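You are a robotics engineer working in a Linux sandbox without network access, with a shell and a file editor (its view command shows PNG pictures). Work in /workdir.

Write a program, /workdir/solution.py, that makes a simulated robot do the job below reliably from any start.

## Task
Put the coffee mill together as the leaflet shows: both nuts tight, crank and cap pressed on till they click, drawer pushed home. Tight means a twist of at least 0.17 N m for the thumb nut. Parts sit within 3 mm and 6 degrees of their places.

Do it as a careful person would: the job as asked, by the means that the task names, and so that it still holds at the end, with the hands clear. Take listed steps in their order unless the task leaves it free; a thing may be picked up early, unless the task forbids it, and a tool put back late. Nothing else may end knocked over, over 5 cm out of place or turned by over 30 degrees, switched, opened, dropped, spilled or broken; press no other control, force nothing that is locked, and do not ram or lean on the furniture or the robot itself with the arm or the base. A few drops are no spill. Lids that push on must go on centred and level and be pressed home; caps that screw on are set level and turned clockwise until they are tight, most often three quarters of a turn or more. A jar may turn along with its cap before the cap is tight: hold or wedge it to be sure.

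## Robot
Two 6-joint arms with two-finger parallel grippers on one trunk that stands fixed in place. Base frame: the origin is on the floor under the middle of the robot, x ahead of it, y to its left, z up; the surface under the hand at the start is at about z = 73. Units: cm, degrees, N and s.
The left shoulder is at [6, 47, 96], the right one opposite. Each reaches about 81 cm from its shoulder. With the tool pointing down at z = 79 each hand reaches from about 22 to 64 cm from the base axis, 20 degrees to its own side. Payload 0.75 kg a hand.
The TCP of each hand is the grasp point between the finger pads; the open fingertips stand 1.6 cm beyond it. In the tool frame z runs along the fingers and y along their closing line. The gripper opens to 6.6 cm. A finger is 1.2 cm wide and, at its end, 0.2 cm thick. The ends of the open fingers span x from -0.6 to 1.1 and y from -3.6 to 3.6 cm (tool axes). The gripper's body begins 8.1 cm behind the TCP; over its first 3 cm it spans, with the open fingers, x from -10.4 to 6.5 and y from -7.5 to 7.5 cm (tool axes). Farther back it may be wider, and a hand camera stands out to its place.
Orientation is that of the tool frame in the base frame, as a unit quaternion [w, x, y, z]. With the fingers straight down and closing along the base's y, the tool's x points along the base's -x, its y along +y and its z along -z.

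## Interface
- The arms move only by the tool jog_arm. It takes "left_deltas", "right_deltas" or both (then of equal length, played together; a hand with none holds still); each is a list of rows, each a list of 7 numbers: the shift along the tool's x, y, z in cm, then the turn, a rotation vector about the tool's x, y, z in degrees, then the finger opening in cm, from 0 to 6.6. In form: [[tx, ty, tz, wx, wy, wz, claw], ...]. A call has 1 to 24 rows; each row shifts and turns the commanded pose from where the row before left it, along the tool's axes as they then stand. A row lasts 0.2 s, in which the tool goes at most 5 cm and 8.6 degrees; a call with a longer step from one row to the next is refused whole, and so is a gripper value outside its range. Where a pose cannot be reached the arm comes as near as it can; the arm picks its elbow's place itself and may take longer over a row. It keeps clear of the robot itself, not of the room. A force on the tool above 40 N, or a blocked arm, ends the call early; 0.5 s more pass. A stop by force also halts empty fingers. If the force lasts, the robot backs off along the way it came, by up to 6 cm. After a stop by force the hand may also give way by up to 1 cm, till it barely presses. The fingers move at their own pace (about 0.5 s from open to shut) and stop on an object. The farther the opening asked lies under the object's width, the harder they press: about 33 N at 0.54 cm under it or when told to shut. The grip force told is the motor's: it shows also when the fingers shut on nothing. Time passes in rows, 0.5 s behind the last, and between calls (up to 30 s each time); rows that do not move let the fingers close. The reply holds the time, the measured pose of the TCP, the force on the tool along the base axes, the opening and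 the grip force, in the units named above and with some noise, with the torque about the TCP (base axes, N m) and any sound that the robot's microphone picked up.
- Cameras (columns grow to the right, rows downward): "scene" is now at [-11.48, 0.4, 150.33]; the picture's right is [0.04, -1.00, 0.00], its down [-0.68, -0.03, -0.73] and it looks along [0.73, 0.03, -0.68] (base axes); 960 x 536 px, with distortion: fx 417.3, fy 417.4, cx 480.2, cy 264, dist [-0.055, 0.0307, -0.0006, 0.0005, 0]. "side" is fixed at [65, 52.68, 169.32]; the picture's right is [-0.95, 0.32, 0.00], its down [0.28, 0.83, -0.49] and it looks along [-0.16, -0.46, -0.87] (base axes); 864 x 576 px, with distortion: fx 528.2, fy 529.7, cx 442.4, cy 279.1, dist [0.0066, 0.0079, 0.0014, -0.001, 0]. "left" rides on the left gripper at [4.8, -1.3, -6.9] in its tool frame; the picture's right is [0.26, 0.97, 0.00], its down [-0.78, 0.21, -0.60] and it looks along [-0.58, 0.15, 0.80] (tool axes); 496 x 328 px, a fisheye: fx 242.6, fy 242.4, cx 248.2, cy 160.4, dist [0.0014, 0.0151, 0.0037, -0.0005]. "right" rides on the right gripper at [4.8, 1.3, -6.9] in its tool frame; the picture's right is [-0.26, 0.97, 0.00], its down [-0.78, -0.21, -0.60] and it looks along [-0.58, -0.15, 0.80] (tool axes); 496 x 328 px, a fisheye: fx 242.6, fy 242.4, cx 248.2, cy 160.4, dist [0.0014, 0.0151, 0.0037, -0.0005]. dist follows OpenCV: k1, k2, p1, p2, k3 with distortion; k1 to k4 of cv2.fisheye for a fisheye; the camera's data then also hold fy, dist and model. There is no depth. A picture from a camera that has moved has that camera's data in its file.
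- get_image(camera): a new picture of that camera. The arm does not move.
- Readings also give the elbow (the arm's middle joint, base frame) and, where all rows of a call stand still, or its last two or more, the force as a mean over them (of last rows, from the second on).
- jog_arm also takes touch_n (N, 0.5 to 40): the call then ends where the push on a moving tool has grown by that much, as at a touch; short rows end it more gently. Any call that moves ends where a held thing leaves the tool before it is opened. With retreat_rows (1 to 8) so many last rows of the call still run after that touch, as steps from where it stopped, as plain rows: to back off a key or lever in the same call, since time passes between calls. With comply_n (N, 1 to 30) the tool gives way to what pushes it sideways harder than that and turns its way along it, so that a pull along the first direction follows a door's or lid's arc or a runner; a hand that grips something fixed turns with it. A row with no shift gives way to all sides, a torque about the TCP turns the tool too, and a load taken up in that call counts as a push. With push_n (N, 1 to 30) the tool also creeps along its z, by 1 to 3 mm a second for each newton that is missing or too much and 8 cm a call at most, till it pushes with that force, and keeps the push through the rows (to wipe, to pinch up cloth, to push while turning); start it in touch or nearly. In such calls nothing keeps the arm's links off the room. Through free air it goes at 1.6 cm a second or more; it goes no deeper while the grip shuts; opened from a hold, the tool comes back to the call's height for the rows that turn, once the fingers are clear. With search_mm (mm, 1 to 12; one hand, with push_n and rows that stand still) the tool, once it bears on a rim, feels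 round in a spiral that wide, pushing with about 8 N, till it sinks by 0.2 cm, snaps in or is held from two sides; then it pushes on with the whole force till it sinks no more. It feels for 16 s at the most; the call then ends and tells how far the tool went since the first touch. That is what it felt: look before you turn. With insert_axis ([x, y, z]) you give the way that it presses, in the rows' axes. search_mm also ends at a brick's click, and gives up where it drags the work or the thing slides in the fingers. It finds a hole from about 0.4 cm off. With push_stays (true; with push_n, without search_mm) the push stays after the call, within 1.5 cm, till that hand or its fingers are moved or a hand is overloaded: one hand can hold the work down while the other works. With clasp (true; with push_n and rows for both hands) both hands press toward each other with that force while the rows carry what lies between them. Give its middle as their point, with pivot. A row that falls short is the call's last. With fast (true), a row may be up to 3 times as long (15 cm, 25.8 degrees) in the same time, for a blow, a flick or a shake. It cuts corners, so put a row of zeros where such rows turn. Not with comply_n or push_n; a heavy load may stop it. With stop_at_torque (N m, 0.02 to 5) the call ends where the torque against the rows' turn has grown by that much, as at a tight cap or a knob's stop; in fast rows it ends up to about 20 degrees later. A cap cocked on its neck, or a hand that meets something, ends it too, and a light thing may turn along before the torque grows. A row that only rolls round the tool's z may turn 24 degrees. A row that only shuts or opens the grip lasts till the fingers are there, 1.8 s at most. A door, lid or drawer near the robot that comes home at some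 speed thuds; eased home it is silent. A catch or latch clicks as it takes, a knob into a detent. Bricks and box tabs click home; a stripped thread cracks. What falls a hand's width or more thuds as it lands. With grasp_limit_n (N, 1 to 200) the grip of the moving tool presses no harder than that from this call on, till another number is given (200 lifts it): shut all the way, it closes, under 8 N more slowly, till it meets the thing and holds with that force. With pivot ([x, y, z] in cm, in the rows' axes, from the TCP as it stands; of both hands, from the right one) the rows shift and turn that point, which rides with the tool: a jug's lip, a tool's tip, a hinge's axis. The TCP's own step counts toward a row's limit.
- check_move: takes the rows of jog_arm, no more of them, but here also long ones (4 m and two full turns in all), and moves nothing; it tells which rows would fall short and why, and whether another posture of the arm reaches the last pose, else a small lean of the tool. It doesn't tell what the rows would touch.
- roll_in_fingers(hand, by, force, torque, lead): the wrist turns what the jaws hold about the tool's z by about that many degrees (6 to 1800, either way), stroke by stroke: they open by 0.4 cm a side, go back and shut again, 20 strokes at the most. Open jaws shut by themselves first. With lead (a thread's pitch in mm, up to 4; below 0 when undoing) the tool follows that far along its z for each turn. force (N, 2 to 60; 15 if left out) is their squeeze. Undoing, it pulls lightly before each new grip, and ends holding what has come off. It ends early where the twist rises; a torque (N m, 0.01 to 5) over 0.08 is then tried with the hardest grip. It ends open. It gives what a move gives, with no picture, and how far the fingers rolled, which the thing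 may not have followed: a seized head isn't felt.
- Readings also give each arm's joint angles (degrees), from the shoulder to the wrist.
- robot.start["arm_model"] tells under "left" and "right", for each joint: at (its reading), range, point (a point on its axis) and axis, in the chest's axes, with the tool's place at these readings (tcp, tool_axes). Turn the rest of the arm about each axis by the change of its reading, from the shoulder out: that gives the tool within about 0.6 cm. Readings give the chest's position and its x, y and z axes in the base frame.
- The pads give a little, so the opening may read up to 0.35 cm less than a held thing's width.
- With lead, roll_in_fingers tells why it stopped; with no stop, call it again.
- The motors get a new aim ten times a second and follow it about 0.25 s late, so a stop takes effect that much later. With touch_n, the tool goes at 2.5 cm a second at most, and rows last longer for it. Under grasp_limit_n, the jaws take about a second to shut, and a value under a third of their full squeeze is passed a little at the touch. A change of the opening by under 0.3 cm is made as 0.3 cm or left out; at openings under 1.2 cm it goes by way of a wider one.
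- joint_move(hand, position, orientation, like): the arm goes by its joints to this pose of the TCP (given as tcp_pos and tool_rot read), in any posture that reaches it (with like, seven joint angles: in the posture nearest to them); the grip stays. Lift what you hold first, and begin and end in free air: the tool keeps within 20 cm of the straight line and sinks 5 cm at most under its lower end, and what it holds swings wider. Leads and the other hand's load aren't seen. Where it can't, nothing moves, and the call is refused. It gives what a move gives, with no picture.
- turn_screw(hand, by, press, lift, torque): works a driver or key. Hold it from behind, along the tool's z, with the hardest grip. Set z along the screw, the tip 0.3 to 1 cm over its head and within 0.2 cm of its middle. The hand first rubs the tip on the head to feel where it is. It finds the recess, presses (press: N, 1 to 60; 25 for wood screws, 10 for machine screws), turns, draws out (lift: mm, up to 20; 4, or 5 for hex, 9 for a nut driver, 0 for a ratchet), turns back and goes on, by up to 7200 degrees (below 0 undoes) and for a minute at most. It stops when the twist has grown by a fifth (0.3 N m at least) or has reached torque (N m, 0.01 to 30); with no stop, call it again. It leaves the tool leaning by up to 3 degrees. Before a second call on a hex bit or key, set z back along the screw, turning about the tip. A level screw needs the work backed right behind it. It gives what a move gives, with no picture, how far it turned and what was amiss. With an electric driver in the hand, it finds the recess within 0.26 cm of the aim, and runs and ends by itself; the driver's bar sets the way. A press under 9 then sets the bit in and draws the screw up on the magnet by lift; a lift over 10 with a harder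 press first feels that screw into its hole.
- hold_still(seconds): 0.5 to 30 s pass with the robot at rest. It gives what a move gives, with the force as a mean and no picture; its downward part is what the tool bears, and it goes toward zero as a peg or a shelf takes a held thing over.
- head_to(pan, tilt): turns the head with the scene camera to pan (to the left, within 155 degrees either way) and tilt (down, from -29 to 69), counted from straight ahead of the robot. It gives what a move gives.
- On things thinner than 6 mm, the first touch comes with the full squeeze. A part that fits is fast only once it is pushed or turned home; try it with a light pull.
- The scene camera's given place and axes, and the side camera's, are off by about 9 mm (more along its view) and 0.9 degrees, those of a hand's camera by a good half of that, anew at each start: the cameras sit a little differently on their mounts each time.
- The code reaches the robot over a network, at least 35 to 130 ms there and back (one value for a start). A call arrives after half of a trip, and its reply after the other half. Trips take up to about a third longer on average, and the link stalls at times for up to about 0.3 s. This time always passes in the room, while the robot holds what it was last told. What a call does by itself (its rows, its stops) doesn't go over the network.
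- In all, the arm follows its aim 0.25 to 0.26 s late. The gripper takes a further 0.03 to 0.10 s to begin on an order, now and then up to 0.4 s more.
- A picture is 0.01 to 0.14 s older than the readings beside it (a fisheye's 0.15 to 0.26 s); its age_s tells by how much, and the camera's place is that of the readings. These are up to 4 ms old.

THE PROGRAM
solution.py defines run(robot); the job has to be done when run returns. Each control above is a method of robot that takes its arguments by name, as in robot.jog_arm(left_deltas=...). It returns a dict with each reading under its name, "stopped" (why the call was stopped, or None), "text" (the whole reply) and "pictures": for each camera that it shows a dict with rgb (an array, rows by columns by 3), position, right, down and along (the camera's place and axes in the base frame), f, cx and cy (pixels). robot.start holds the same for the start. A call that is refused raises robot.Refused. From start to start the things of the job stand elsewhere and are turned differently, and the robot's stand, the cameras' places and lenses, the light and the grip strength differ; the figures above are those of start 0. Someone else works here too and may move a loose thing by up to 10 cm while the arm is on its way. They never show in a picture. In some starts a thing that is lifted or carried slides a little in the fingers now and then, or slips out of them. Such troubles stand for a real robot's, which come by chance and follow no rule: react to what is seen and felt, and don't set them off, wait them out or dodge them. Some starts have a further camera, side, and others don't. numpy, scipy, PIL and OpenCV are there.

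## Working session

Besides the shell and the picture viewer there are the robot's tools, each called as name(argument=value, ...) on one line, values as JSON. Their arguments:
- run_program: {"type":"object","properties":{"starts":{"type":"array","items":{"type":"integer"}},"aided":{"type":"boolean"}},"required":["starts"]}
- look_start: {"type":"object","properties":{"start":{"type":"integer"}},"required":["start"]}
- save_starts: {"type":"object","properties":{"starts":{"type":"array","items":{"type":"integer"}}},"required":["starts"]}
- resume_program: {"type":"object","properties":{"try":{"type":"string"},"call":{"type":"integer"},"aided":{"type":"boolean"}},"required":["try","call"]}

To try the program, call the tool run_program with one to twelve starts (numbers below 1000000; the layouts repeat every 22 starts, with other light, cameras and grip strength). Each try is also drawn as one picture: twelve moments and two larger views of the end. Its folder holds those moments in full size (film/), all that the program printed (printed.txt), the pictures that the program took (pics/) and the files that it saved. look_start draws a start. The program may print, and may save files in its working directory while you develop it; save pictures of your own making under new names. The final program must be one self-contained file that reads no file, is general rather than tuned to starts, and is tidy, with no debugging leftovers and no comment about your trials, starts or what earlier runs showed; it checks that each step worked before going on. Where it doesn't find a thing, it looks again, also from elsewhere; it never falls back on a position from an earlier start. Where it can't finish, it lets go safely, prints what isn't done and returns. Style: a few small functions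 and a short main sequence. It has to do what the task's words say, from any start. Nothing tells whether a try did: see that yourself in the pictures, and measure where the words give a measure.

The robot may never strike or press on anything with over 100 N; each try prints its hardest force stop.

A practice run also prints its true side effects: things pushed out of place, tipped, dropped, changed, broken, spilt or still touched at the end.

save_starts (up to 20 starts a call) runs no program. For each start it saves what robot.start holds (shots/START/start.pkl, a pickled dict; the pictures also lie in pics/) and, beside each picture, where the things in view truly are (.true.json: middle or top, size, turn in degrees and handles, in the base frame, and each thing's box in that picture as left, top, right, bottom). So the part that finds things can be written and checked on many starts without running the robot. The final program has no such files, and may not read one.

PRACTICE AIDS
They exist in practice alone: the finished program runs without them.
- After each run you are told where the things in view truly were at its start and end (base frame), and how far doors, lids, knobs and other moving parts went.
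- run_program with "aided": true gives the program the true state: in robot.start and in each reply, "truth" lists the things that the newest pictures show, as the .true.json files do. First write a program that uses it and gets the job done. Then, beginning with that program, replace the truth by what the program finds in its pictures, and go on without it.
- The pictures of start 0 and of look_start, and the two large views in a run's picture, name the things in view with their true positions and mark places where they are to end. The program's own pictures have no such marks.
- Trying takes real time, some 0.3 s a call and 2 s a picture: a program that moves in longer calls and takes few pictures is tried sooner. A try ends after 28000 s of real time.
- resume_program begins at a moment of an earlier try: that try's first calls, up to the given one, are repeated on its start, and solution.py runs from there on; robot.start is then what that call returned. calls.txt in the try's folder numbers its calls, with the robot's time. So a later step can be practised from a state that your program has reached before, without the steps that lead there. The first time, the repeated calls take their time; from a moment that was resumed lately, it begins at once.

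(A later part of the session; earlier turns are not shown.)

```bash
cd /workdir/src; cat d_arm.py e_plan.py
```

```text
# ---------------------------------------------------------------- the arms

UPPER_ARM, FOREARM, WRIST_TO_TOOL, ELBOW_OFFSET = 30.58, 30.0, 19.98, 11.25
JOINT_RANGE = np.array([[-120, -80, 30, -165, 12, -168], [120, 68.5, 160, 165, 120, 168]])
WIDE_OPEN = 6.6
TOOL = shift([0.41, 0, -0.12])                    # the fingers' own frame in that of the readings


class Trouble(Exception):
    """Something that stops the present step."""


def forward(shoulder, q):
    waist, lift, elbow, twist, pitch, roll = np.moveaxis(q, -1, 0)
    return (shift(shoulder) @ spin(Z, waist) @ spin(Y, lift + ELBOW_OFFSET) @ shift(UPPER_ARM * Z) @ spin(Y, elbow - ELBOW_OFFSET)
            @ shift(FOREARM * Z) @ spin(Z, twist) @ spin(Y, pitch) @ spin(Z, roll) @ shift(WRIST_TO_TOOL * Z))


def inverse(shoulder, T):
    """The joints for a tool pose; out of reach, the elbow comes out straight."""
    wrist = place(T) - WRIST_TO_TOOL * axis_z(T) - shoulder
    span = np.minimum(norm(wrist, axis=-1), UPPER_ARM + FOREARM - 1e-6)
    elbow = np.degrees(np.arccos(np.clip((span ** 2 - UPPER_ARM ** 2 - FOREARM ** 2) / (2 * UPPER_ARM * FOREARM), -1, 1)))
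    lift = angle_between(wrist, Z) - np.degrees(np.arcsin(FOREARM * np.sin(np.radians(elbow)) / span))
    M = spin(Y, -lift - elbow) @ spin(Z, -bearing(wrist)) @ T
    return np.stack([bearing(wrist), lift - ELBOW_OFFSET, elbow + ELBOW_OFFSET, bearing(axis_z(M)),
                     angle_between(axis_z(M), Z), bearing(M[..., 2, :2] * [-1, 1])], -1)


def lag(q):
    """How far the joints' aims must lead them: the mean, and what friction adds in the way that they move."""
    reach = norm(place(forward(np.zeros(3), q))[:2]) / 60
    return np.array([0, 0.41 - 1.56 * reach, -0.5, 0, -0.1, 0]), np.array([0.11, 0.13 + 0.75 * reach, 0.4, 0.17, 0.14, 0.13])


def strain(q):
    """A cost that grows toward the ends of the joints' useful range and is infinite beyond them."""
    margin = np.minimum(q - JOINT_RANGE[0], JOINT_RANGE[1] - q)
    return np.where(margin.min(-1) > 0, np.exp(-np.abs(margin) / [5, 5, 9, 10, 8, 10]).sum(-1), np.inf)


def finger_section(z):
    """The ends in x and in y of a finger's cross-section."""
    back = (FINGERTIP - z) / 5.3
    return (-0.5 - 1.89 * back, 0.48 + 1.05 * back), (0.52 * back, 0.16 + 2.35 * back)


def finger_shape(side, ends):
    return Shape(Hull("", [(x, side * y, z) for z in ends for x, y in itertools.product(*finger_section(z))]))


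def hand_balls():
    """Balls that fill the hand: x, y, z, radius, and the share of the finger opening that adds to y."""
    balls = [(x, 1.6, z, 1.15) for x in (-1.9, -0.3, 1.3) for z in (-5.2, -7)]
    for z in (1.5, 1.15, 0.7, 0.1, -0.7, -1.6, -2.6, -3.7):
        (left, right), (inner, outer) = finger_section(z)
        r = (outer - inner) / 2
        balls += [(x, inner + r, z, r) for x in np.linspace(left + r, right - r, 3)]
    balls = [(x, side * y, z, r, side / 2) for x, y, z, r in balls for side in (1, -1)]
    balls += [(x, y, -9.7, 1.9, 0) for x in (-1.9, 1.1) for y in (-6, -3, 0, 3, 6)]
    balls += [(x, y, z, 1.9, 0) for x in (-6.3, -9.2) for y in (-1.1, 1.1) for z in (-10.1, -12.7)]
    balls += [(x, y, z, r, 0) for x, z, r in ((4.9, -7.5, 1.3), (3.8, -10, 1.7)) for y in (-1.5, 1.5)]
    return np.array(balls + [(-0.4, 0, z, 3.7, 0) for z in (-13, -17, -21)])


BALLS = hand_balls()
FINGERS = {side: (finger_shape(side, (FINGERTIP, -3.7)), Shape(block("", (-2.7, 2.1), (0.55 * side, 2.65 * side), (-8.1, -3.7))))
           for side in (1, -1)}
PALM = Shape(block("", (-3.4, 2.6), (-7.5, 7.5), (-11, -8)), block("", (-10.8, 2.6), (-2.8, 2.8), (-24, -8.5)))


class Arm:
    """One arm. `hand` is where its fingers truly are: the readings, corrected by `bias` and `tool`.

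    `claim` lists joints that it is about to pass, so that the other arm keeps out of the way.
    """

    def __init__(self, robot, side):
        self.robot, self.side = robot, side
        self.shoulder = np.array([6.0, 47 if side == "left" else -47, 96])
        self.bias, self.tool, self.doubt = np.zeros(6), TOOL, (1.2, 3)
        self.claw, self.load, self.claim = WIDE_OPEN, None, []
        self.read(robot.start)
        self.sent = forward(self.shoulder, self.q + lag(self.q)[0])
        self.given_mount = inv(self.told) @ camera_pose(robot.start["pictures"][side])
        self.mount = inv(self.tool) @ self.given_mount

    def pose_at(self, q):
        return forward(self.shoulder, q + self.bias) @ self.tool

    def joints_for(self, hand):
        return inverse(self.shoulder, hand @ inv(self.tool)) - self.bias

    def read(self, reply):
        told = shift(reply[self.side + "_tcp_pos"])
        told[:3, :3] = Rotation.from_quat(np.roll(reply[self.side + "_tool_rot"], -1)).as_matrix()
        self.reply, self.gap, self.force = reply, reply[self.side + "_finger_gap"], np.array(reply[self.side + "_ft_force"])
        self.note(told)

    def note(self, told):
        self.told, self.q = told, inverse(self.shoulder, told)
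        self.hand = Body(None, self.pose_at(self.q), self.doubt)
        self.fingers = [Body(FINGERS[side][k], shift(side * self.gap / 2 * Y), parent=self.hand) for k in (0, 1) for side in (1, -1)]
        if self.load:
            self.load.parent = self.hand

    def position(self):
        return place(self.hand.anchor)

    def corrected(self, pose):
        """A pose from the last fit, as the arm's readings will show it."""
        return self.hand.anchor @ inv(self.hand.pose) @ pose

    def balls(self, q, gap):
        """Centres of the balls that fill hand and forearm at these joints, and their radii."""
        hand = self.pose_at(q)
        centres = carry(hand, BALLS[:, :3] + np.multiply.outer(np.multiply.outer(gap, BALLS[:, 4]), Y))
        elbow = self.shoulder + UPPER_ARM * axis_z(spin(Z, q[..., 0]) @ spin(Y, q[..., 1] + ELBOW_OFFSET))
        forearm = np.linspace(elbow, centres[..., -1, :], 5, endpoint=False, axis=-2)
        return np.concatenate([centres, forearm], -2), np.r_[BALLS[:, 3], [3.7] * 5]

    def play(self, poses, **options):
        """Sends the tool's aim through these poses. Returns why it was stopped, if it was."""
        rows = []
        for goal in poses:
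            start, whole = self.sent, difference(goal, self.sent)
            count = int(max(norm(whole[:3]) / 4.8, norm(whole[3:]) / 8.3)) + 1
            for k in range(1, count + 1):
                step = inv(self.sent) @ nudge(start, whole * k / count)
                row = np.r_[place(step), turn_of(step)].round(2)
                self.sent = self.sent @ shift(row[:3]) @ turn(row[3:])
                rows.append([*row.tolist(), float(self.claw)])
        for first in range(0, len(rows), 24):
            self.read(self.robot.jog_arm(**{self.side + "_deltas": rows[first:first + 24]}, **options))
            if self.reply["stopped"] or "push_n" in options:
                self.sent = self.told
            if self.reply["stopped"]:
                break
        return self.reply["stopped"]

    def lead(self):
        return inverse(self.shoulder, self.sent) - self.q

    def grip(self, claw, **options):
        self.claw = min(claw, WIDE_OPEN)
        return self.play([self.sent] * 2, **options)

    def relax(self):
        """Takes back any push, so that the arm just bears itself where it is."""
        self.play([forward(self.shoulder, self.q + lag(self.q)[0])] * 2)

    def push(self, direction, force, rows=5, **options):
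        """Presses along direction, from where the hand is."""
        return self.play([self.sent] * rows, push_n=force, insert_axis=(direction @ self.sent[:3, :3]).tolist(), **options)

    def follow(self, path, pace=3.5, claw=None, **options):
        """Sets the claw, then moves by these joints at `pace` cm a row, leading each by its sag and play.

        Only options may stop it.
        """
        poses, q, lead = [], self.q, self.lead()
        if claw is not None:
            self.claw, poses = claw, [self.sent]
        for goal in path:
            moves, (sag, play) = np.tanh((goal - q) / 0.3), lag(goal)
            before, lead = lead, sag + play * moves + np.clip(lead - sag, -play, play) * (1 - np.abs(moves))
            count = int(norm((goal - q) * [1.1, 1.1, 0.8, 0.45, 0.45, 0.45]) / pace) + 1
            steps = np.linspace(q, goal, count + 1)[int(np.abs(lead - before).max() < 0.2):]
            poses += list(forward(self.shoulder, steps + lead))
            q = goal
        stopped = self.play(poses + poses[-1:], **options)
        if stopped and not options:
            raise Trouble(f"the {self.side} arm was stopped: {stopped}")
        if not options:
            self.sent = forward(self.shoulder, self.q + 0.8 * self.lead() + 0.2 * lead)
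        return stopped

    def move_straight(self, goal, pace=1.5):
        whole = difference(goal, self.hand.anchor)
        count = int(max(norm(whole[:3]) / 2.5, norm(whole[3:]) / 8)) + 1
        self.follow(self.joints_for(nudge(self.hand.anchor, np.outer(np.arange(1, count + 1) / count, whole))), pace)

    def withdraw(self, step):
        self.move_straight(shift(step) @ self.hand.anchor)

    def twitch(self, step, tip, way):
        """Makes a small step of the tip, as far as it can with joints that need not first cross their play."""
        weight = np.diag([1, 1, 1, 0.1, 0.1, 0.1])
        weight[:3, :3] -= 0.5 * np.outer(way, way)
        slope = weight @ difference(self.pose_at(self.q + np.eye(6)) @ tip, self.hand.anchor @ tip).T
        lead, moves, (sag, play) = self.lead(), np.linalg.solve(slope, weight @ step), lag(self.q)
        ahead = np.clip(play - np.sign(moves) * (lead - sag), 0, 2 * play)
        free = np.abs(moves) > [0, 0.2 * ahead[1] * (moves[1] < 0), 0.15 + 0.2 * ahead[2], 0, 0, 0]
        moves[~free], moves[free] = 0, np.linalg.lstsq(slope[:, free], weight @ step, rcond=0.01)[0]
        lead += moves + 0.7 * np.tanh(moves / 0.1) * np.clip(play - np.sign(moves) * (lead - sag), 0, 2 * play)
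        return self.play([forward(self.shoulder, self.q + lead)])

    def ease(self, goal, tip=np.eye(4), way=Z, tolerance=0.1, pace=0.3, give=0.7):
        """Brings the tip, a frame on the hand, to goal against `way`, steering by the readings in short steps.

        Returns False where it is held up so that its aim gets `give` cm ahead of it.
        """
        ahead, error = 0.0, difference(goal, self.hand.anchor @ tip)
        for _ in range(12 + int(2 * norm(error[:3]) / pace)):
            left = -error[:3] @ way
            aside = error[:3] + left * way
            if left < 0.08 and (norm(aside) < tolerance or left < -0.12):
                break
            advance = np.clip(0.6 * left, 0.08, pace) if left > 0.08 + 1.5 * max(0, norm(aside) - tolerance) else 0
            stopped = self.twitch(np.r_[0.7 * aside - advance * way, 0.5 * error[3:]], tip, way)
            error = difference(goal, self.hand.anchor @ tip)
            ahead = max(0.0, ahead + advance - max(0.0, left + error[:3] @ way))
            if stopped or ahead > give:
                return False
        return True

    def press(self, tip, way, limit, steps=24):
        """Presses the tip against `way`, harder step by step, and keeps it from straying. Returns whether it clicked."""
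        goal = self.hand.anchor @ tip
        for _ in range(steps):
            error = difference(goal, self.hand.anchor @ tip)
            stopped = self.twitch(np.r_[error[:3] - (error[:3] @ way + 0.3) * way, error[3:]], tip, way)
            clicked = "snap" in self.reply["text"] or "click" in self.reply["text"]
            if clicked or stopped or self.force @ way > limit:
                break
        self.relax()
        return clicked


# ---------------------------------------------------------------- the bench: what stands where, and how to get round it

ROOM = Shape(block("", (-30, 19.5), (-62, 62), (0, 84)),          # the robot's own stand
             block("", (0, 120), (-90, -60), (0, 200)),           # the wall on the right
             block("", (56, 120), (-90, 90), (124, 200)))         # the cupboard overhead
SURROUNDS = Shape(block("table", (-60, 60), (-90, 90), (-20, TABLE)),  # in the board's frame: the table and the leaflet
                  Hull("", [(x, y, z) for y in (-8, 52) for x, z in ((14, TABLE), (24, 26), (40, 26), (40, TABLE))]))
GRADE = np.r_[np.clip(0.15 + 0.1 * (FINGERTIP - BALLS[:, 2]), 0, 1.3), [1.5] * 5]    # room wanted round each ball


class Part(Body):
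    """A part of the mill, with its `goal` in the box's frame; once it is built in, it has a `seat` and rides on the box."""

    def __init__(self, kind, pose, goal=None):
        super().__init__(kind.shape, pose)
        self.kind, self.goal, self.seat, self.views = kind, goal, None, []

    def centre(self):
        return carry(self.world(), self.shape.middle)


def distances(points, bodies, limit=7.0):
    """How far each point is from the nearest body, up to limit."""
    flat = points.reshape(-1, 3)
    found = np.full(len(flat), limit)
    for body in bodies:
        for solid in body.shape.solids:
            T = body.world() @ solid.at
            corners = carry(T, solid.corners)
            low, high = corners.min(0) - limit, corners.max(0) + limit
            near = np.flatnonzero((flat[:, 1] > low[1]) & (flat[:, 1] < high[1]) & (flat[:, 2] < high[2]))
            near = near[(flat[near, 0] > low[0]) & (flat[near, 0] < high[0])]
            if len(near):
                found[near] = np.minimum(found[near], solid.distance(carry(inv(T), flat[near])))
    return found.reshape(points.shape[:-1])


class Bench:
    def __init__(self, robot):
        self.robot, self.random = robot, np.random.default_rng(0)
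        self.parts = [Part(kind, np.eye(4), kind.seats[i]) for kind, i in STEPS]
        self.arms = [Arm(robot, side) for side in ("left", "right")]
        self.board = Body(BOARD, shift([55, 0, 74.5]))
        self.mill = Body(BOX, np.eye(4), parent=self.board)
        self.furniture = [Body(ROOM, np.eye(4)), Body(SURROUNDS, np.eye(4), parent=self.board)]

    def other(self, arm):
        return self.arms[1 - self.arms.index(arm)]

    def things(self, but=None):
        return [self.mill, self.board] + [part for part in self.parts if part is not but]

    def seated(self):
        return [part for part in self.parts if part.seat is not None]

    def loose(self):
        return [part for part in self.parts if part.seat is None]

    @contextlib.contextmanager
    def keeping_high(self):
        """Keeps the hands above anything that may lie about unseen."""
        self.furniture.append(Body(Shape(block("", (-24, 18), (-48, 48), (TABLE, 11))), np.eye(4), parent=self.board))
        try:
            yield
        finally:
            self.furniture.pop()

    def snap(self, arm):
        """A view from the arm's camera."""
        picture = self.robot.get_image(camera=arm.side)["pictures"][arm.side]
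        arm.note(camera_pose(picture) @ inv(arm.given_mount))
        other = self.other(arm)
        screens = self.things() + arm.fingers + other.fingers + [Body(PALM, other.hand.pose)]
        return View(picture, Body(None, arm.mount, parent=arm.hand), screens)

    def apart(self, arm, points):
        """How far points are from the other arm, where it is and where it is about to go."""
        other = self.other(arm)
        balls = [other.balls(q, other.gap + 1) for q in (other.q, *other.claim)]
        return np.min([(cdist(points.reshape(-1, 3), centres) - radii).min(1) for centres, radii in balls], 0).reshape(points.shape[:-1])

    def room(self, arm, q):
        """The least free room round the arm and its load at each of these joints."""
        centres, radii = arm.balls(q, arm.gap)
        if arm.load:
            skin = carry(arm.load.pose, arm.load.shape.edges(99 * Z + X, 2.0)[0])
            centres, radii = np.concatenate([centres, carry(arm.pose_at(q), skin)], -2), np.r_[radii, np.zeros(len(skin))]
        free = np.minimum(distances(centres, self.things(but=arm.load) + self.furniture), self.apart(arm, centres) - 1.5)
        return (free - radii).min(-1)

    def travel(self, arm, goal):
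        """Takes the arm to these joints by the safest of several ways: straight, or over the top at some height."""
        def raised(q, height):
            lifts = q + np.outer(np.arange(40), [0, -1.5, 0.6, 0, 0, 0])
            return lifts[np.argmax(place(arm.pose_at(lifts))[:, 2] > height)]

        def risk(path):
            legs = [(a, b, np.abs(b - a) @ [1, 1, 1, 0.3, 0.3, 0.2]) for a, b in zip([arm.q] + path, path)]
            q = np.concatenate([np.linspace(a, b, int(length / 2.5) + 2)[1:] for a, b, length in legs])
            room = self.room(arm, q)
            return np.exp(-room / 0.6).sum() + 0.003 * len(q), room.min()

        paths = [[goal]] + [[raised(arm.q, height), raised(goal, height), goal] for height in range(84, 113, 7)]
        (_, room), path = min(((risk(path), path) for path in paths), key=lambda option: option[0])
        if room < min(0, self.room(arm, arm.q[None])[0] - 0.1):
            raise Trouble(f"no free way for the {arm.side} arm")
        for q in path:
            if np.abs(q - arm.q).max() > 0.5 and not (q is not goal and np.array_equal(q, goal)):
                arm.follow([q], 3.0 if arm.load else 4.0)

    def park(self, arm):
        q = arm.joints_for(shift([33, 0.85 * arm.shoulder[1], 104]) @ aim(0, 0))
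        if np.abs(q - arm.q).max() > 3:
            self.travel(arm, q)

    def viewpoint(self, arm, target, azimuth, elevation, distance):
        """Joints from which the arm's camera sees target from about that direction and distance, or None."""
        count, draw = 5000, self.random.uniform
        turns = aim(bearing(target - arm.shoulder) + draw(-90, 90, count), draw(0, 65, count), draw(-170, 170, count))
        rays = turns[:, :3, :3] @ arm.mount[:3, :3] @ unit(np.array([0, -0.17, 1]))
        spans = distance + self.random.exponential(3, count)
        eyes = target - spans[:, None] * rays
        q = arm.joints_for(shift(eyes) @ turns @ shift(-place(arm.mount)))
        cost = angle_between(rays, axis_z(aim(azimuth, 90 - elevation))) + 2.5 * spans + 10 * strain(q) + 0.02 * np.abs(q - arm.q).sum(1)
        best = [i for i in np.argsort(cost)[:1500] if cost[i] < np.inf]
        screens = [b for b in self.things() if b.shape.distance(carry(inv(b.world()), target[None]))[0] > 0.6]
        for first in range(0, len(best), 25):
            some = best[first:first + 25]
            sight = distances(np.linspace(eyes[some], target, 24)[:-2], screens).min(0)
            free = np.flatnonzero((self.room(arm, q[some]) > 1.8) & (sight > 0.2))
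            if len(free):
                return q[some[free[0]]]
        return None

    def look(self, arm, target, azimuth, elevation, distance):
        """A list with the view of target from about there, or with none where the arm cannot get there."""
        q = self.viewpoint(arm, target, azimuth, elevation, distance)
        if q is None:
            return []
        self.travel(arm, q)
        return [self.snap(arm)]

    def look_from_side(self, arm, point, azimuth, elevation, distance):
        """Like look, with a point of the board's frame and an azimuth that are mirrored for the right arm."""
        side = np.sign(arm.shoulder[1])
        return self.look(arm, carry(self.board.pose, np.multiply(point, [1, side, 1])), -side * azimuth, elevation, distance)

    def hand_costs(self, arm, hands, gaps, shifts, bodies, least=0.0):
        """What it costs to bring the hand, open by gaps, to each of these poses from each of the shifts away."""
        cost = np.where(axis_z(hands)[:, 2] < -0.3, 0.0, np.inf)
        gaps, tight = np.broadcast_to(gaps, cost.shape), np.full(len(cost), np.inf)
        for away in shifts:
            live = np.flatnonzero(cost < np.inf)
            q = arm.joints_for(shift(away) @ hands[live]) if len(live) else np.zeros((0, 6))
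            cost[live] += strain(q) / len(shifts)
            live, q = live[cost[live] < np.inf], q[cost[live] < np.inf]
            if not len(live):
                break
            centres, radii = arm.balls(q, gaps[live])
            tight[live] = np.minimum(tight[live], ((distances(centres, bodies, 5.5) - radii) / GRADE).min(1))
            cost[tight < least] = np.inf
        return cost + 3 * np.exp(-1.5 * np.maximum(tight, -1)) + 15 * np.maximum(0.3 - tight, 0)

    def grasp_costs(self, arm, part, pose, shifts, allowed):
        """For each allowed grasp of the part at pose: its lowest cost over the part's turns, and that hand pose."""
        kind = part.kind
        hands = pose @ kind.turns[:, None] @ kind.grasps
        cost = np.full(hands.shape[:2], np.inf)
        cost[:, allowed] = self.hand_costs(
            arm, hands[:, allowed].reshape(-1, 4, 4), np.tile(opening(kind.widths[allowed]), len(hands)), shifts,
            self.things(but=part) + self.furniture + [Body(kind.shape, pose)]).reshape(len(hands), -1)
        return cost.min(0) + 0.15 / kind.depths, hands[cost.argmin(0), np.arange(len(kind.grasps))]

    def free_spot(self, part):
        """The roomiest place on the table that both hands reach."""
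        spots = np.array([(x, y, place(self.board.pose)[2] + TABLE) for x in (30, 31.5, 33) for y in np.arange(-14, 15, 2)])
        room = distances(spots + 2 * Z, [p for p in self.parts if p is not part], 13.0)
        return spots[np.argmax(room - 0.12 * np.abs(spots[:, 1]) - 0.2 * np.abs(spots[:, 0] - 31))]

    def stopovers(self, part):
        """Poses in which the part may be set down to be taken anew."""
        kind, spot, yaws = part.kind, self.free_spot(part), np.arange(0, 360, 30)
        turns = list(spin(Z, yaws[:1] if len(kind.turns) > 2 else yaws))
        if axis_z(part.world())[2] < 0.5:
            turns += [spin(Z, yaw) @ rest for rest in kind.rests if abs(rest[2, 2]) < 0.5 for yaw in yaws]
        return [resting(kind, turned, spot) for turned in turns]

    def plan(self, part, seat):
        """The first move of the cheapest chain that takes the part to its seat: arm, grasp, hand pose, next pose."""
        kind, every = part.kind, np.ones(len(part.kind.grasps), bool)
        lifts = np.outer([0, 1.2, 3.5], Z)
        taken = [self.grasp_costs(arm, part, part.world(), lifts, every) for arm in self.arms]
        nodes = [np.array([cost for cost, _ in taken]),
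                 np.array([self.grasp_costs(arm, part, seat, seating_shifts(kind), kind.seating)[0] for arm in self.arms])]
        poses = [part.world(), seat]
        if (nodes[0] + nodes[1]).min() > STOPOVER_COST + 1.5:
            poses += self.stopovers(part)
            nodes += [np.array([self.grasp_costs(arm, part, pose, lifts[::2], every)[0] for arm in self.arms]) for pose in poses[2:]]
        moves = np.array([[(a + b).min() + STOPOVER_COST for b in nodes] for a in nodes])
        total = moves[0] + shortest_path(moves, directed=False, indices=1)
        step = 1 + np.argmin(total[1:])
        if total[step] == np.inf:
            raise Trouble(f"no way to take the {kind.name}")
        side, grasp = np.unravel_index(np.argmin(nodes[0] + nodes[step]), nodes[0].shape)
        return self.arms[side], grasp, taken[side][1][grasp], poses[step]


STOPOVER_COST = 1.5


def opening(width):
    return np.minimum(width + 1.4, WIDE_OPEN)


def seating_shifts(kind):
    top = kind.gates[0] + 2
    return np.outer(np.linspace(0, top, int(top / 2.5) + 2), kind.way)


def resting(kind, turned, spot):
    """The pose of a part that is turned so and lies with its middle over spot."""
    corners = carry(turned, kind.shape.corners)
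    return shift(spot - np.r_[carry(turned, kind.shape.middle)[:2], corners[:, 2].min()]) @ turned
```

```bash
cd /workdir/src; cat g_job.py
```

```text
# ---------------------------------------------------------------- handling one part


def is_holding(arm, width):
    return -0.55 < arm.gap - width < 0.35


def pick(bench, arm, part, grasp, hand):
    """Takes the part with this grasp and lifts it."""
    held, width = inv(part.world()) @ hand, part.kind.widths[grasp]
    arm.grip(opening(width))
    back = -3.5 * axis_z(hand) + 1.5 * Z
    bench.travel(arm, arm.joints_for(shift(back + 1.5 * Z) @ hand))
    views = list(part.views)
    for away, reach in ((back, 20), (1.1 * Z, 10)):
        arm.move_straight(shift(away) @ arm.corrected(part.world() @ held))
        views.append(bench.snap(arm))
        poses = [part.pose, recentre(views[-1], part, reach)]
        if best_fit([(views[-1], part.loosen((0.3, 2)))], part, poses, (6, 4, 3, 2)) < 0.3:
            raise Trouble(f"the {part.kind.name} is not where it was")
        arm.hand.pose, part.pose = part.anchor @ inv(part.pose) @ arm.hand.pose, part.anchor
        fit([(view, part.loosen((1, 2))) for view in views], (3, 2, 2))
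    hand = arm.corrected(part.world() @ held)
    if not arm.ease(hand, tolerance=0.15, give=0.5):
        arm.relax()
    if norm(place(hand) - arm.position()) < 0.5:
        arm.grip(0)
    if not is_holding(arm, width):
        arm.grip(opening(width))
        arm.withdraw(4 * Z)
        raise Trouble(f"the fingers missed the {part.kind.name}")
    part.pose, part.parent, arm.load, arm.width = inv(arm.hand.pose) @ part.world(), arm.hand, part, width
    pinch = carry(part.pose @ held, np.zeros(3))
    part.pose = shift(-pinch[1] * Y) @ part.pose
    lift(bench, arm)
    part.held_support = 0.55
    study_load(bench, arm)


def to_go(bench, part):
    """How far the part is from its goal: along its way there, and aside from that."""
    offset = place(inv(bench.mill.world()) @ part.world()) - place(part.goal)
    return offset @ part.kind.way, norm(np.cross(offset, part.kind.way))


def lift(bench, arm):
    """Takes the load up, or off the mill by the way that it goes on."""
    kind, (left, aside) = arm.load.kind, to_go(bench, arm.load)
    if aside < 1.2 and left < kind.gates[0] + 1:
        arm.withdraw((kind.gates[0] + 2 - left) * bench.mill.world()[:3, :3] @ kind.way)
    arm.withdraw(4 * Z)


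def study_load(bench, arm):
    """Checks that the load is still in the fingers and sees how it sits there, even if it has slid."""
    part = arm.load
    if not is_holding(arm, arm.width):
        raise Trouble(f"the {part.kind.name} slipped out of the fingers")
    view, was = bench.snap(arm), part.pose
    support = fit([(view, part.loosen((0.2, 0.1, 0.2, 1.5, 3, 1.5)))], (6, 4, 3, 2))
    seen, pivot = part.pose, shift(Z)
    if support < 0.8 * part.held_support:
        slid = [shift([x, 0, z]) @ pivot @ spin(Y, a) @ inv(pivot) @ was
                for x, z, a in itertools.product((-0.7, 0, 0.7), (-0.4, 0.3, 1), (-12, 0, 12))]
        if best_fit([(view, part.loosen((1, 0.1, 1, 2, 15, 2)))], part, slid, (12, 8, 6, 4)) < support + 0.05:
            part.pose = seen
    part.held_support = max(support, part.support)
    return view


def let_go(arm, play):
    """Opens the fingers by so much; the load stays where it is."""
    part = arm.load
    part.pose, part.parent, arm.load = part.world(), None, None
    arm.relax()
    arm.grip(arm.width + play)


def hand_for(bench, arm, pose, shifts):
    """The best hand pose that puts the load at pose, or at one that is as good."""
    part = arm.load
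    hands = pose @ part.kind.turns @ inv(part.pose)
    costs = bench.hand_costs(arm, hands, opening(arm.width), shifts, bench.things(but=part) + bench.furniture, -0.3)
    if costs.min() == np.inf:
        raise Trouble(f"the {part.kind.name} sits badly in the fingers")
    return hands[costs.argmin()]


def set_down(bench, arm, pose):
    hand = hand_for(bench, arm, pose, [0.4 * Z, 3 * Z])
    bench.travel(arm, arm.joints_for(shift(4 * Z) @ hand))
    arm.move_straight(shift(Z) @ hand)
    arm.ease(shift(-0.5 * Z) @ hand, tolerance=0.1, pace=0.25, give=0.3)
    let_go(arm, 1.4)
    arm.withdraw(4 * Z)


def fetch(bench, part):
    """Gets the part, just located, into a hand that can seat it, by way of the table if need be."""
    for _ in range(4):
        goal = bench.mill.world() @ part.goal
        arm, grasp, hand, pose = bench.plan(part, goal)
        bench.park(bench.other(arm))
        pick(bench, arm, part, grasp, hand)
        if pose is goal:
            return arm
        set_down(bench, arm, pose)
        locate(bench, part)
    raise Trouble(f"the {part.kind.name} would not come to lie right")


# ---------------------------------------------------------------- putting a part in its place


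PLAY = {SPINDLE: (0.04, 0.04, 0.02, 1, 1, 1), NUT: (0.02, 0.02, 0.15, 0.1, 0.1, 0.1)}    # of parts that are built in


def watch(bench, arm, point, goal):
    """Posts the other hand, clear of the load's way to goal, so that its camera sees point past this hand's fingers."""
    other, ahead = bench.other(arm), np.cross(arm.hand.pose[:3, 1], Z)
    ahead, toward = bearing(ahead * np.sign(ahead @ axis_z(arm.hand.pose))), bearing(point - other.shoulder)
    sight = (toward, 45) if arm.load.kind is DRAWER else (min((ahead + 110, ahead - 110), key=lambda a: abs(wrap(a - toward))), 15)
    arm.claim = arm.joints_for(shift(np.outer([0.3, 0.6, 1], place(goal) - place(arm.load.world()))) @ arm.hand.anchor)
    other.grip(WIDE_OPEN)
    q = bench.viewpoint(other, point, *sight, 14)
    arm.claim = []
    if q is None:
        bench.park(other)
    else:
        bench.travel(other, q)


def track(bench, views, *bodies):
    """Fits the box, which may have slid, the parts on it, which have some play, and these bodies to the views."""
    bench.mill.loosen((0.2, 0.2, 0.01, 0.01, 0.01, 1))
    for part in bench.seated():
        part.loosen(PLAY.get(part.kind, (0.06, 0.06, 0.02, 0.3, 0.3, 1))).anchor = part.seat
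    fit(itertools.product(views, [bench.mill, *bench.seated(), *bodies]), (6, 4, 4, 3, 2, 2))
    for body in (bench.mill, *bench.seated()):
        body.loosen(None)


def measure(bench, arm, seat, gate=0.0):
    """Sees from both hands how the load stands to its seat.

    Returns the seat by the arm's readings, lined up with the spindle as it leans at the gate, and the distance left.
    """
    part = arm.load
    views = [study_load(bench, arm), bench.snap(bench.other(arm))]
    track(bench, views, part.loosen((0.15, 0.05, 0.15, 1, 2, 1)))
    left = (place(inv(bench.mill.world()) @ part.world()) - place(seat)) @ part.kind.way
    if gate and place(seat)[2] + gate > 12:
        seat = shift(carry(bench.seated()[0].pose, (place(seat)[2] + gate - BOX_TOP) * Z) * [1, 1, 0]) @ seat
    return arm.corrected(bench.mill.world() @ seat), left


def pass_gate(bench, arm, seat, gate):
    """Lines the load up before a narrow place and takes it through, feeling for the way where it catches.

    A load that goes in level is brought in from a little above.
    """
    part, way = arm.load, bench.mill.world()[:3, :3] @ arm.load.kind.way
    level = part.kind is DRAWER
    hover, near, through = [shift((gate + ahead) * way + level * rise * Z) for ahead, rise in ((1.2, 0.7), (0.35, 0.3), (-0.5, -0.1))]
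    goal = bench.mill.world() @ seat
    watch(bench, arm, place(goal) + gate * way, shift(max(gate - 3.2, 0) * way) @ goal)
    for attempt in range(5):
        if attempt or norm(place(hover @ goal) - place(part.world())) > 1.5:
            arm.move_straight(hover @ goal @ inv(part.pose))
        arm.ease(near @ measure(bench, arm, seat, gate)[0], part.pose, way, 0.07)
        aside = shift(level * (0, 0.15, -0.15, 0.3, -0.3)[attempt] * np.cross(way, Z))
        free = arm.ease(aside @ through @ measure(bench, arm, seat, gate)[0], part.pose, way, 0.06, 0.2)
        goal, left = measure(bench, arm, seat, gate)
        if left > gate - 0.3 and not (free or level):
            arm.push(-way, 6, 3, search_mm=4)
            arm.relax()
            goal, left = measure(bench, arm, seat, gate)
        if left < gate - 0.25:
            return
    raise Trouble(f"the {part.kind.name} would not go on")


def insert(bench, arm, seat):
    """Takes the load through its gates and on to its seat. Returns that seat, turned as the part is."""
    part, kind = arm.load, arm.load.kind
    way = bench.mill.world()[:3, :3] @ kind.way
    hand = hand_for(bench, arm, bench.mill.world() @ seat, seating_shifts(kind))
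    seat = inv(bench.mill.world()) @ hand @ part.pose
    bench.travel(arm, arm.joints_for(shift((kind.gates[0] + 3) * way + (kind is DRAWER) * Z) @ hand))
    for gate in kind.gates:
        pass_gate(bench, arm, seat, gate)
    goal, left = measure(bench, arm, seat)
    end = 4.5 if kind is DRAWER else 0
    for _ in range(8):
        arm.ease(shift(max(left - 3, end - 0.3) * way) @ goal, part.pose, way, 0.15, give=0.6)
        goal, left = measure(bench, arm, seat)
        if left < end + 0.6:
            return seat
    raise Trouble(f"the {kind.name} stuck on its way to its place")


def press_home(bench, arm, seat):
    """Presses the crank or the cap on until it clicks."""
    part = arm.load
    for _ in range(3):
        if arm.press(part.pose, Z, 36):
            return
        arm.ease(measure(bench, arm, seat)[0], part.pose, give=0.3)
    raise Trouble(f"the {part.kind.name} did not click")


def push_home(bench, arm, seat):
    """Opens the fingers a little and pushes the drawer by its front, so that it finds its own level, against its stop."""
    part, way = arm.load, bench.mill.world()[:3, :3] @ DRAWER.way
    left = measure(bench, arm, seat)[1] + 1.2
    bench.park(bench.other(arm))
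    let_go(arm, 0.8)
    for _ in range(4):
        arm.ease(shift(-(left + 0.4) * way) @ arm.hand.anchor, way=way, tolerance=0.2, give=0.6)
        view, part.pose = bench.snap(arm), bench.mill.world() @ seat
        track(bench, [view])
        poses = bench.mill.world() @ shift(np.outer(np.arange(0, left + 0.4, 0.4), DRAWER.way)) @ seat
        best_fit([(view, part.loosen((3, 0.1, 0.1, 0.3, 0.5, 0.5)))], part, poses, (6, 4, 3))
        left = to_go(bench, part)[0]
        if left < 0.2:
            break
    arm.relax()


def sits(bench, part, views):
    """Whether the views show the part in its place."""
    track(bench, views, part.loosen((0.2, 2)))
    miss = difference(inv(bench.mill.world()) @ part.pose @ part.kind.turns, part.goal)
    miss = miss[norm(miss[:, 3:], axis=1).argmin()]
    return part.support > 0.25 and norm(miss[:3]) < (0.45 if part.kind is NUT else 0.3) and norm(miss[3:5]) < 6


def build_in(bench, part):
    """Fetches the part, puts it in its place, presses it home if it needs that and makes sure that it sits."""
    kind = part.kind
    locate(bench, part)
    if kind in (CRANK, CAP) or norm(to_go(bench, part)) > 0.5 or not sits(bench, part, part.views):
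        arm = fetch(bench, part)
        seat = insert(bench, arm, part.goal)
        if kind in (CRANK, CAP):
            press_home(bench, arm, seat)
        if kind is DRAWER:
            push_home(bench, arm, seat)
        else:
            let_go(arm, 1.4)
        arm.withdraw(4 * bench.mill.world()[:3, :3] @ kind.way)
        part.pose = bench.mill.world() @ seat
        if not sits(bench, part, [bench.snap(hand) for hand in bench.arms]):
            raise Trouble(f"the {kind.name} does not sit in its place")
    part.pose, part.parent, part.seat = part.goal, bench.mill, part.goal


# ---------------------------------------------------------------- screwing a nut down


def swing(bench, arm, nut, seat):
    """The best clockwise run of grasps round the nut, in the frame of its seat, and its merit."""
    angles = np.arange(360, 0, -SWING_STEP)
    grasps = shift(1.15 * Z) @ spin(Y, 180 + np.r_[-60:-23:2, 24:61:2]) @ shift((0.5 - FINGERTIP) * Z)
    grasps = spin(Z, angles) @ grasps[:, None]
    bodies = bench.things(but=nut) + bench.furniture
    costs = bench.hand_costs(arm, bench.mill.world() @ seat @ grasps.reshape(-1, 4, 4), NUT_OPENING, [0 * Z, 0.8 * Z], bodies)
    costs = np.tile(costs.reshape(len(grasps), -1), 2)
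    merits = np.array([[count / (1 + (np.max(costs[:, first:first + count + 1], axis=1) / 2) ** 3)
                        for first in range(len(angles))] for count in range(17)])
    count, first, lean = np.unravel_index(merits.argmax(), merits.shape)
    return np.roll(grasps[lean], -first, 0)[:count + 1], merits.max()


def hold_down(bench, arm):
    """Presses the box onto the board with the shut fingers."""
    count, draw = 3000, bench.random.uniform
    spots = np.c_[draw(-4.9, 4.9, (count, 2)), np.full(count, BOX_TOP + 0.5)]
    spots = carry(bench.mill.world(), spots)
    turns = aim(bearing(spots - arm.shoulder) + draw(-50, 50, count), draw(15, 60, count), draw(-180, 180, count))
    hands = shift(spots) @ turns @ shift(-FINGERTIP * Z)
    costs = bench.hand_costs(arm, hands, 0, [0 * Z, 4 * Z], bench.things() + bench.furniture)
    costs[distances(spots, bench.seated()) < 1.3] = np.inf
    for i in np.flatnonzero(costs < np.inf):
        centres, radii = arm.balls(arm.joints_for(hands[i]), 0)
        costs[i] += 3 * np.exp(0.5 - (bench.apart(arm, centres) - radii).min() / 2)
    if costs.min() > 9:
        raise Trouble("there is no room to hold the box")
    hand = hands[costs.argmin()]
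    arm.grip(0)
    bench.travel(arm, arm.joints_for(shift(4 * Z) @ hand))
    arm.move_straight(shift(0.5 * Z) @ hand)
    arm.ease(shift(-Z) @ hand, give=0.5)
    arm.push(-Z, 20, push_stays=True)


def screw_down(bench, nut):
    """Turns the nut stroke by stroke, while the other hand holds the box, until the twist shows that it is tight."""
    seat = shift(-THREAD * Z) @ nut.goal
    arm, (grasps, _) = max(((arm, swing(bench, arm, nut, seat)) for arm in bench.arms), key=lambda option: option[1][1])
    holder, hands = bench.other(arm), bench.mill.world() @ seat @ grasps
    arm.grip(NUT_OPENING)
    bench.park(arm)
    bench.park(holder)
    arm.claim = arm.joints_for(hands[::2])
    hold_down(bench, holder)
    arm.claim = []
    bench.travel(arm, arm.joints_for(shift(4 * Z) @ hands[0]))
    arm.move_straight(shift(1.5 * Z) @ hands[0])
    twists, tight = [], False
    while not tight and len(twists) * SWING_STEP * (len(grasps) - 1) < 10 * 360:
        if len(twists) % 5 == 0:
            track(bench, [bench.snap(arm)])
            height = np.clip((place(nut.pose) - place(seat))[2], 0, THREAD)
            nut.seat = shift(height * Z) @ seat
            hands = arm.corrected(bench.mill.world() @ nut.seat) @ grasps
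        if norm(place(hands[0]) - arm.position()) > 0.25:
            arm.ease(hands[0], tolerance=0.15)
        arm.follow(arm.joints_for(hands[1:]), 20, claw=0)
        twists.append(arm.reply[arm.side + "_torque"][2])
        arm.follow(arm.joints_for(hands[-2::-1]), 20, claw=NUT_OPENING)
        tight = height < 0.4 and np.sum(np.array(twists[-5:]) - np.percentile(twists, 30) > TIGHT) >= 3
    for hand in (arm, holder):
        hand.withdraw(4 * Z)
    if not tight:
        raise Trouble("the thumb nut did not come tight")


NUT_OPENING, SWING_STEP, TIGHT = 3.4, 8, 0.2


# ---------------------------------------------------------------- the job


def recover(bench):
    """Takes both hands clear; what one of them still holds is set down on the table."""
    for arm in bench.arms:
        arm.claim = []
        arm.relax()
        if arm.load and is_holding(arm, arm.width):
            lift(bench, arm)
            continue
        if arm.load:
            let_go(arm, 1.4)
        if bench.room(arm, arm.q[None])[0] < 1.5:
            arm.grip(arm.gap + 0.8 * (arm.claw == 0))
            arm.withdraw(2 * Z - 2.5 * axis_z(arm.hand.anchor))
    for arm in sorted(bench.arms, key=lambda arm: arm.load is not None):
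        if arm.load:
            set_down(bench, arm, bench.stopovers(arm.load)[0])
        bench.park(arm)


def persist(bench, step, *arguments):
    """Does a step; where it goes wrong, clears up and begins it anew."""
    for tries_left in range(4, -1, -1):
        try:
            return step(bench, *arguments)
        except (Trouble, bench.robot.Refused) as trouble:
            print(f"Setback: {trouble}.")
            recover(bench)
            if not tries_left:
                raise


def run(robot):
    bench, done = Bench(robot), 0
    try:
        persist(bench, get_ready)
        persist(bench, survey)
        for part in bench.parts:
            persist(bench, build_in, part)
            if part.kind is NUT:
                persist(bench, screw_down, part)
            done += 1
        recover(bench)
        print("The mill is put together.")
    except (Trouble, robot.Refused) as trouble:
        print(f"Stopped: {trouble}. Not built in: {', '.join(part.kind.name for part in bench.parts[done:])}.")
```

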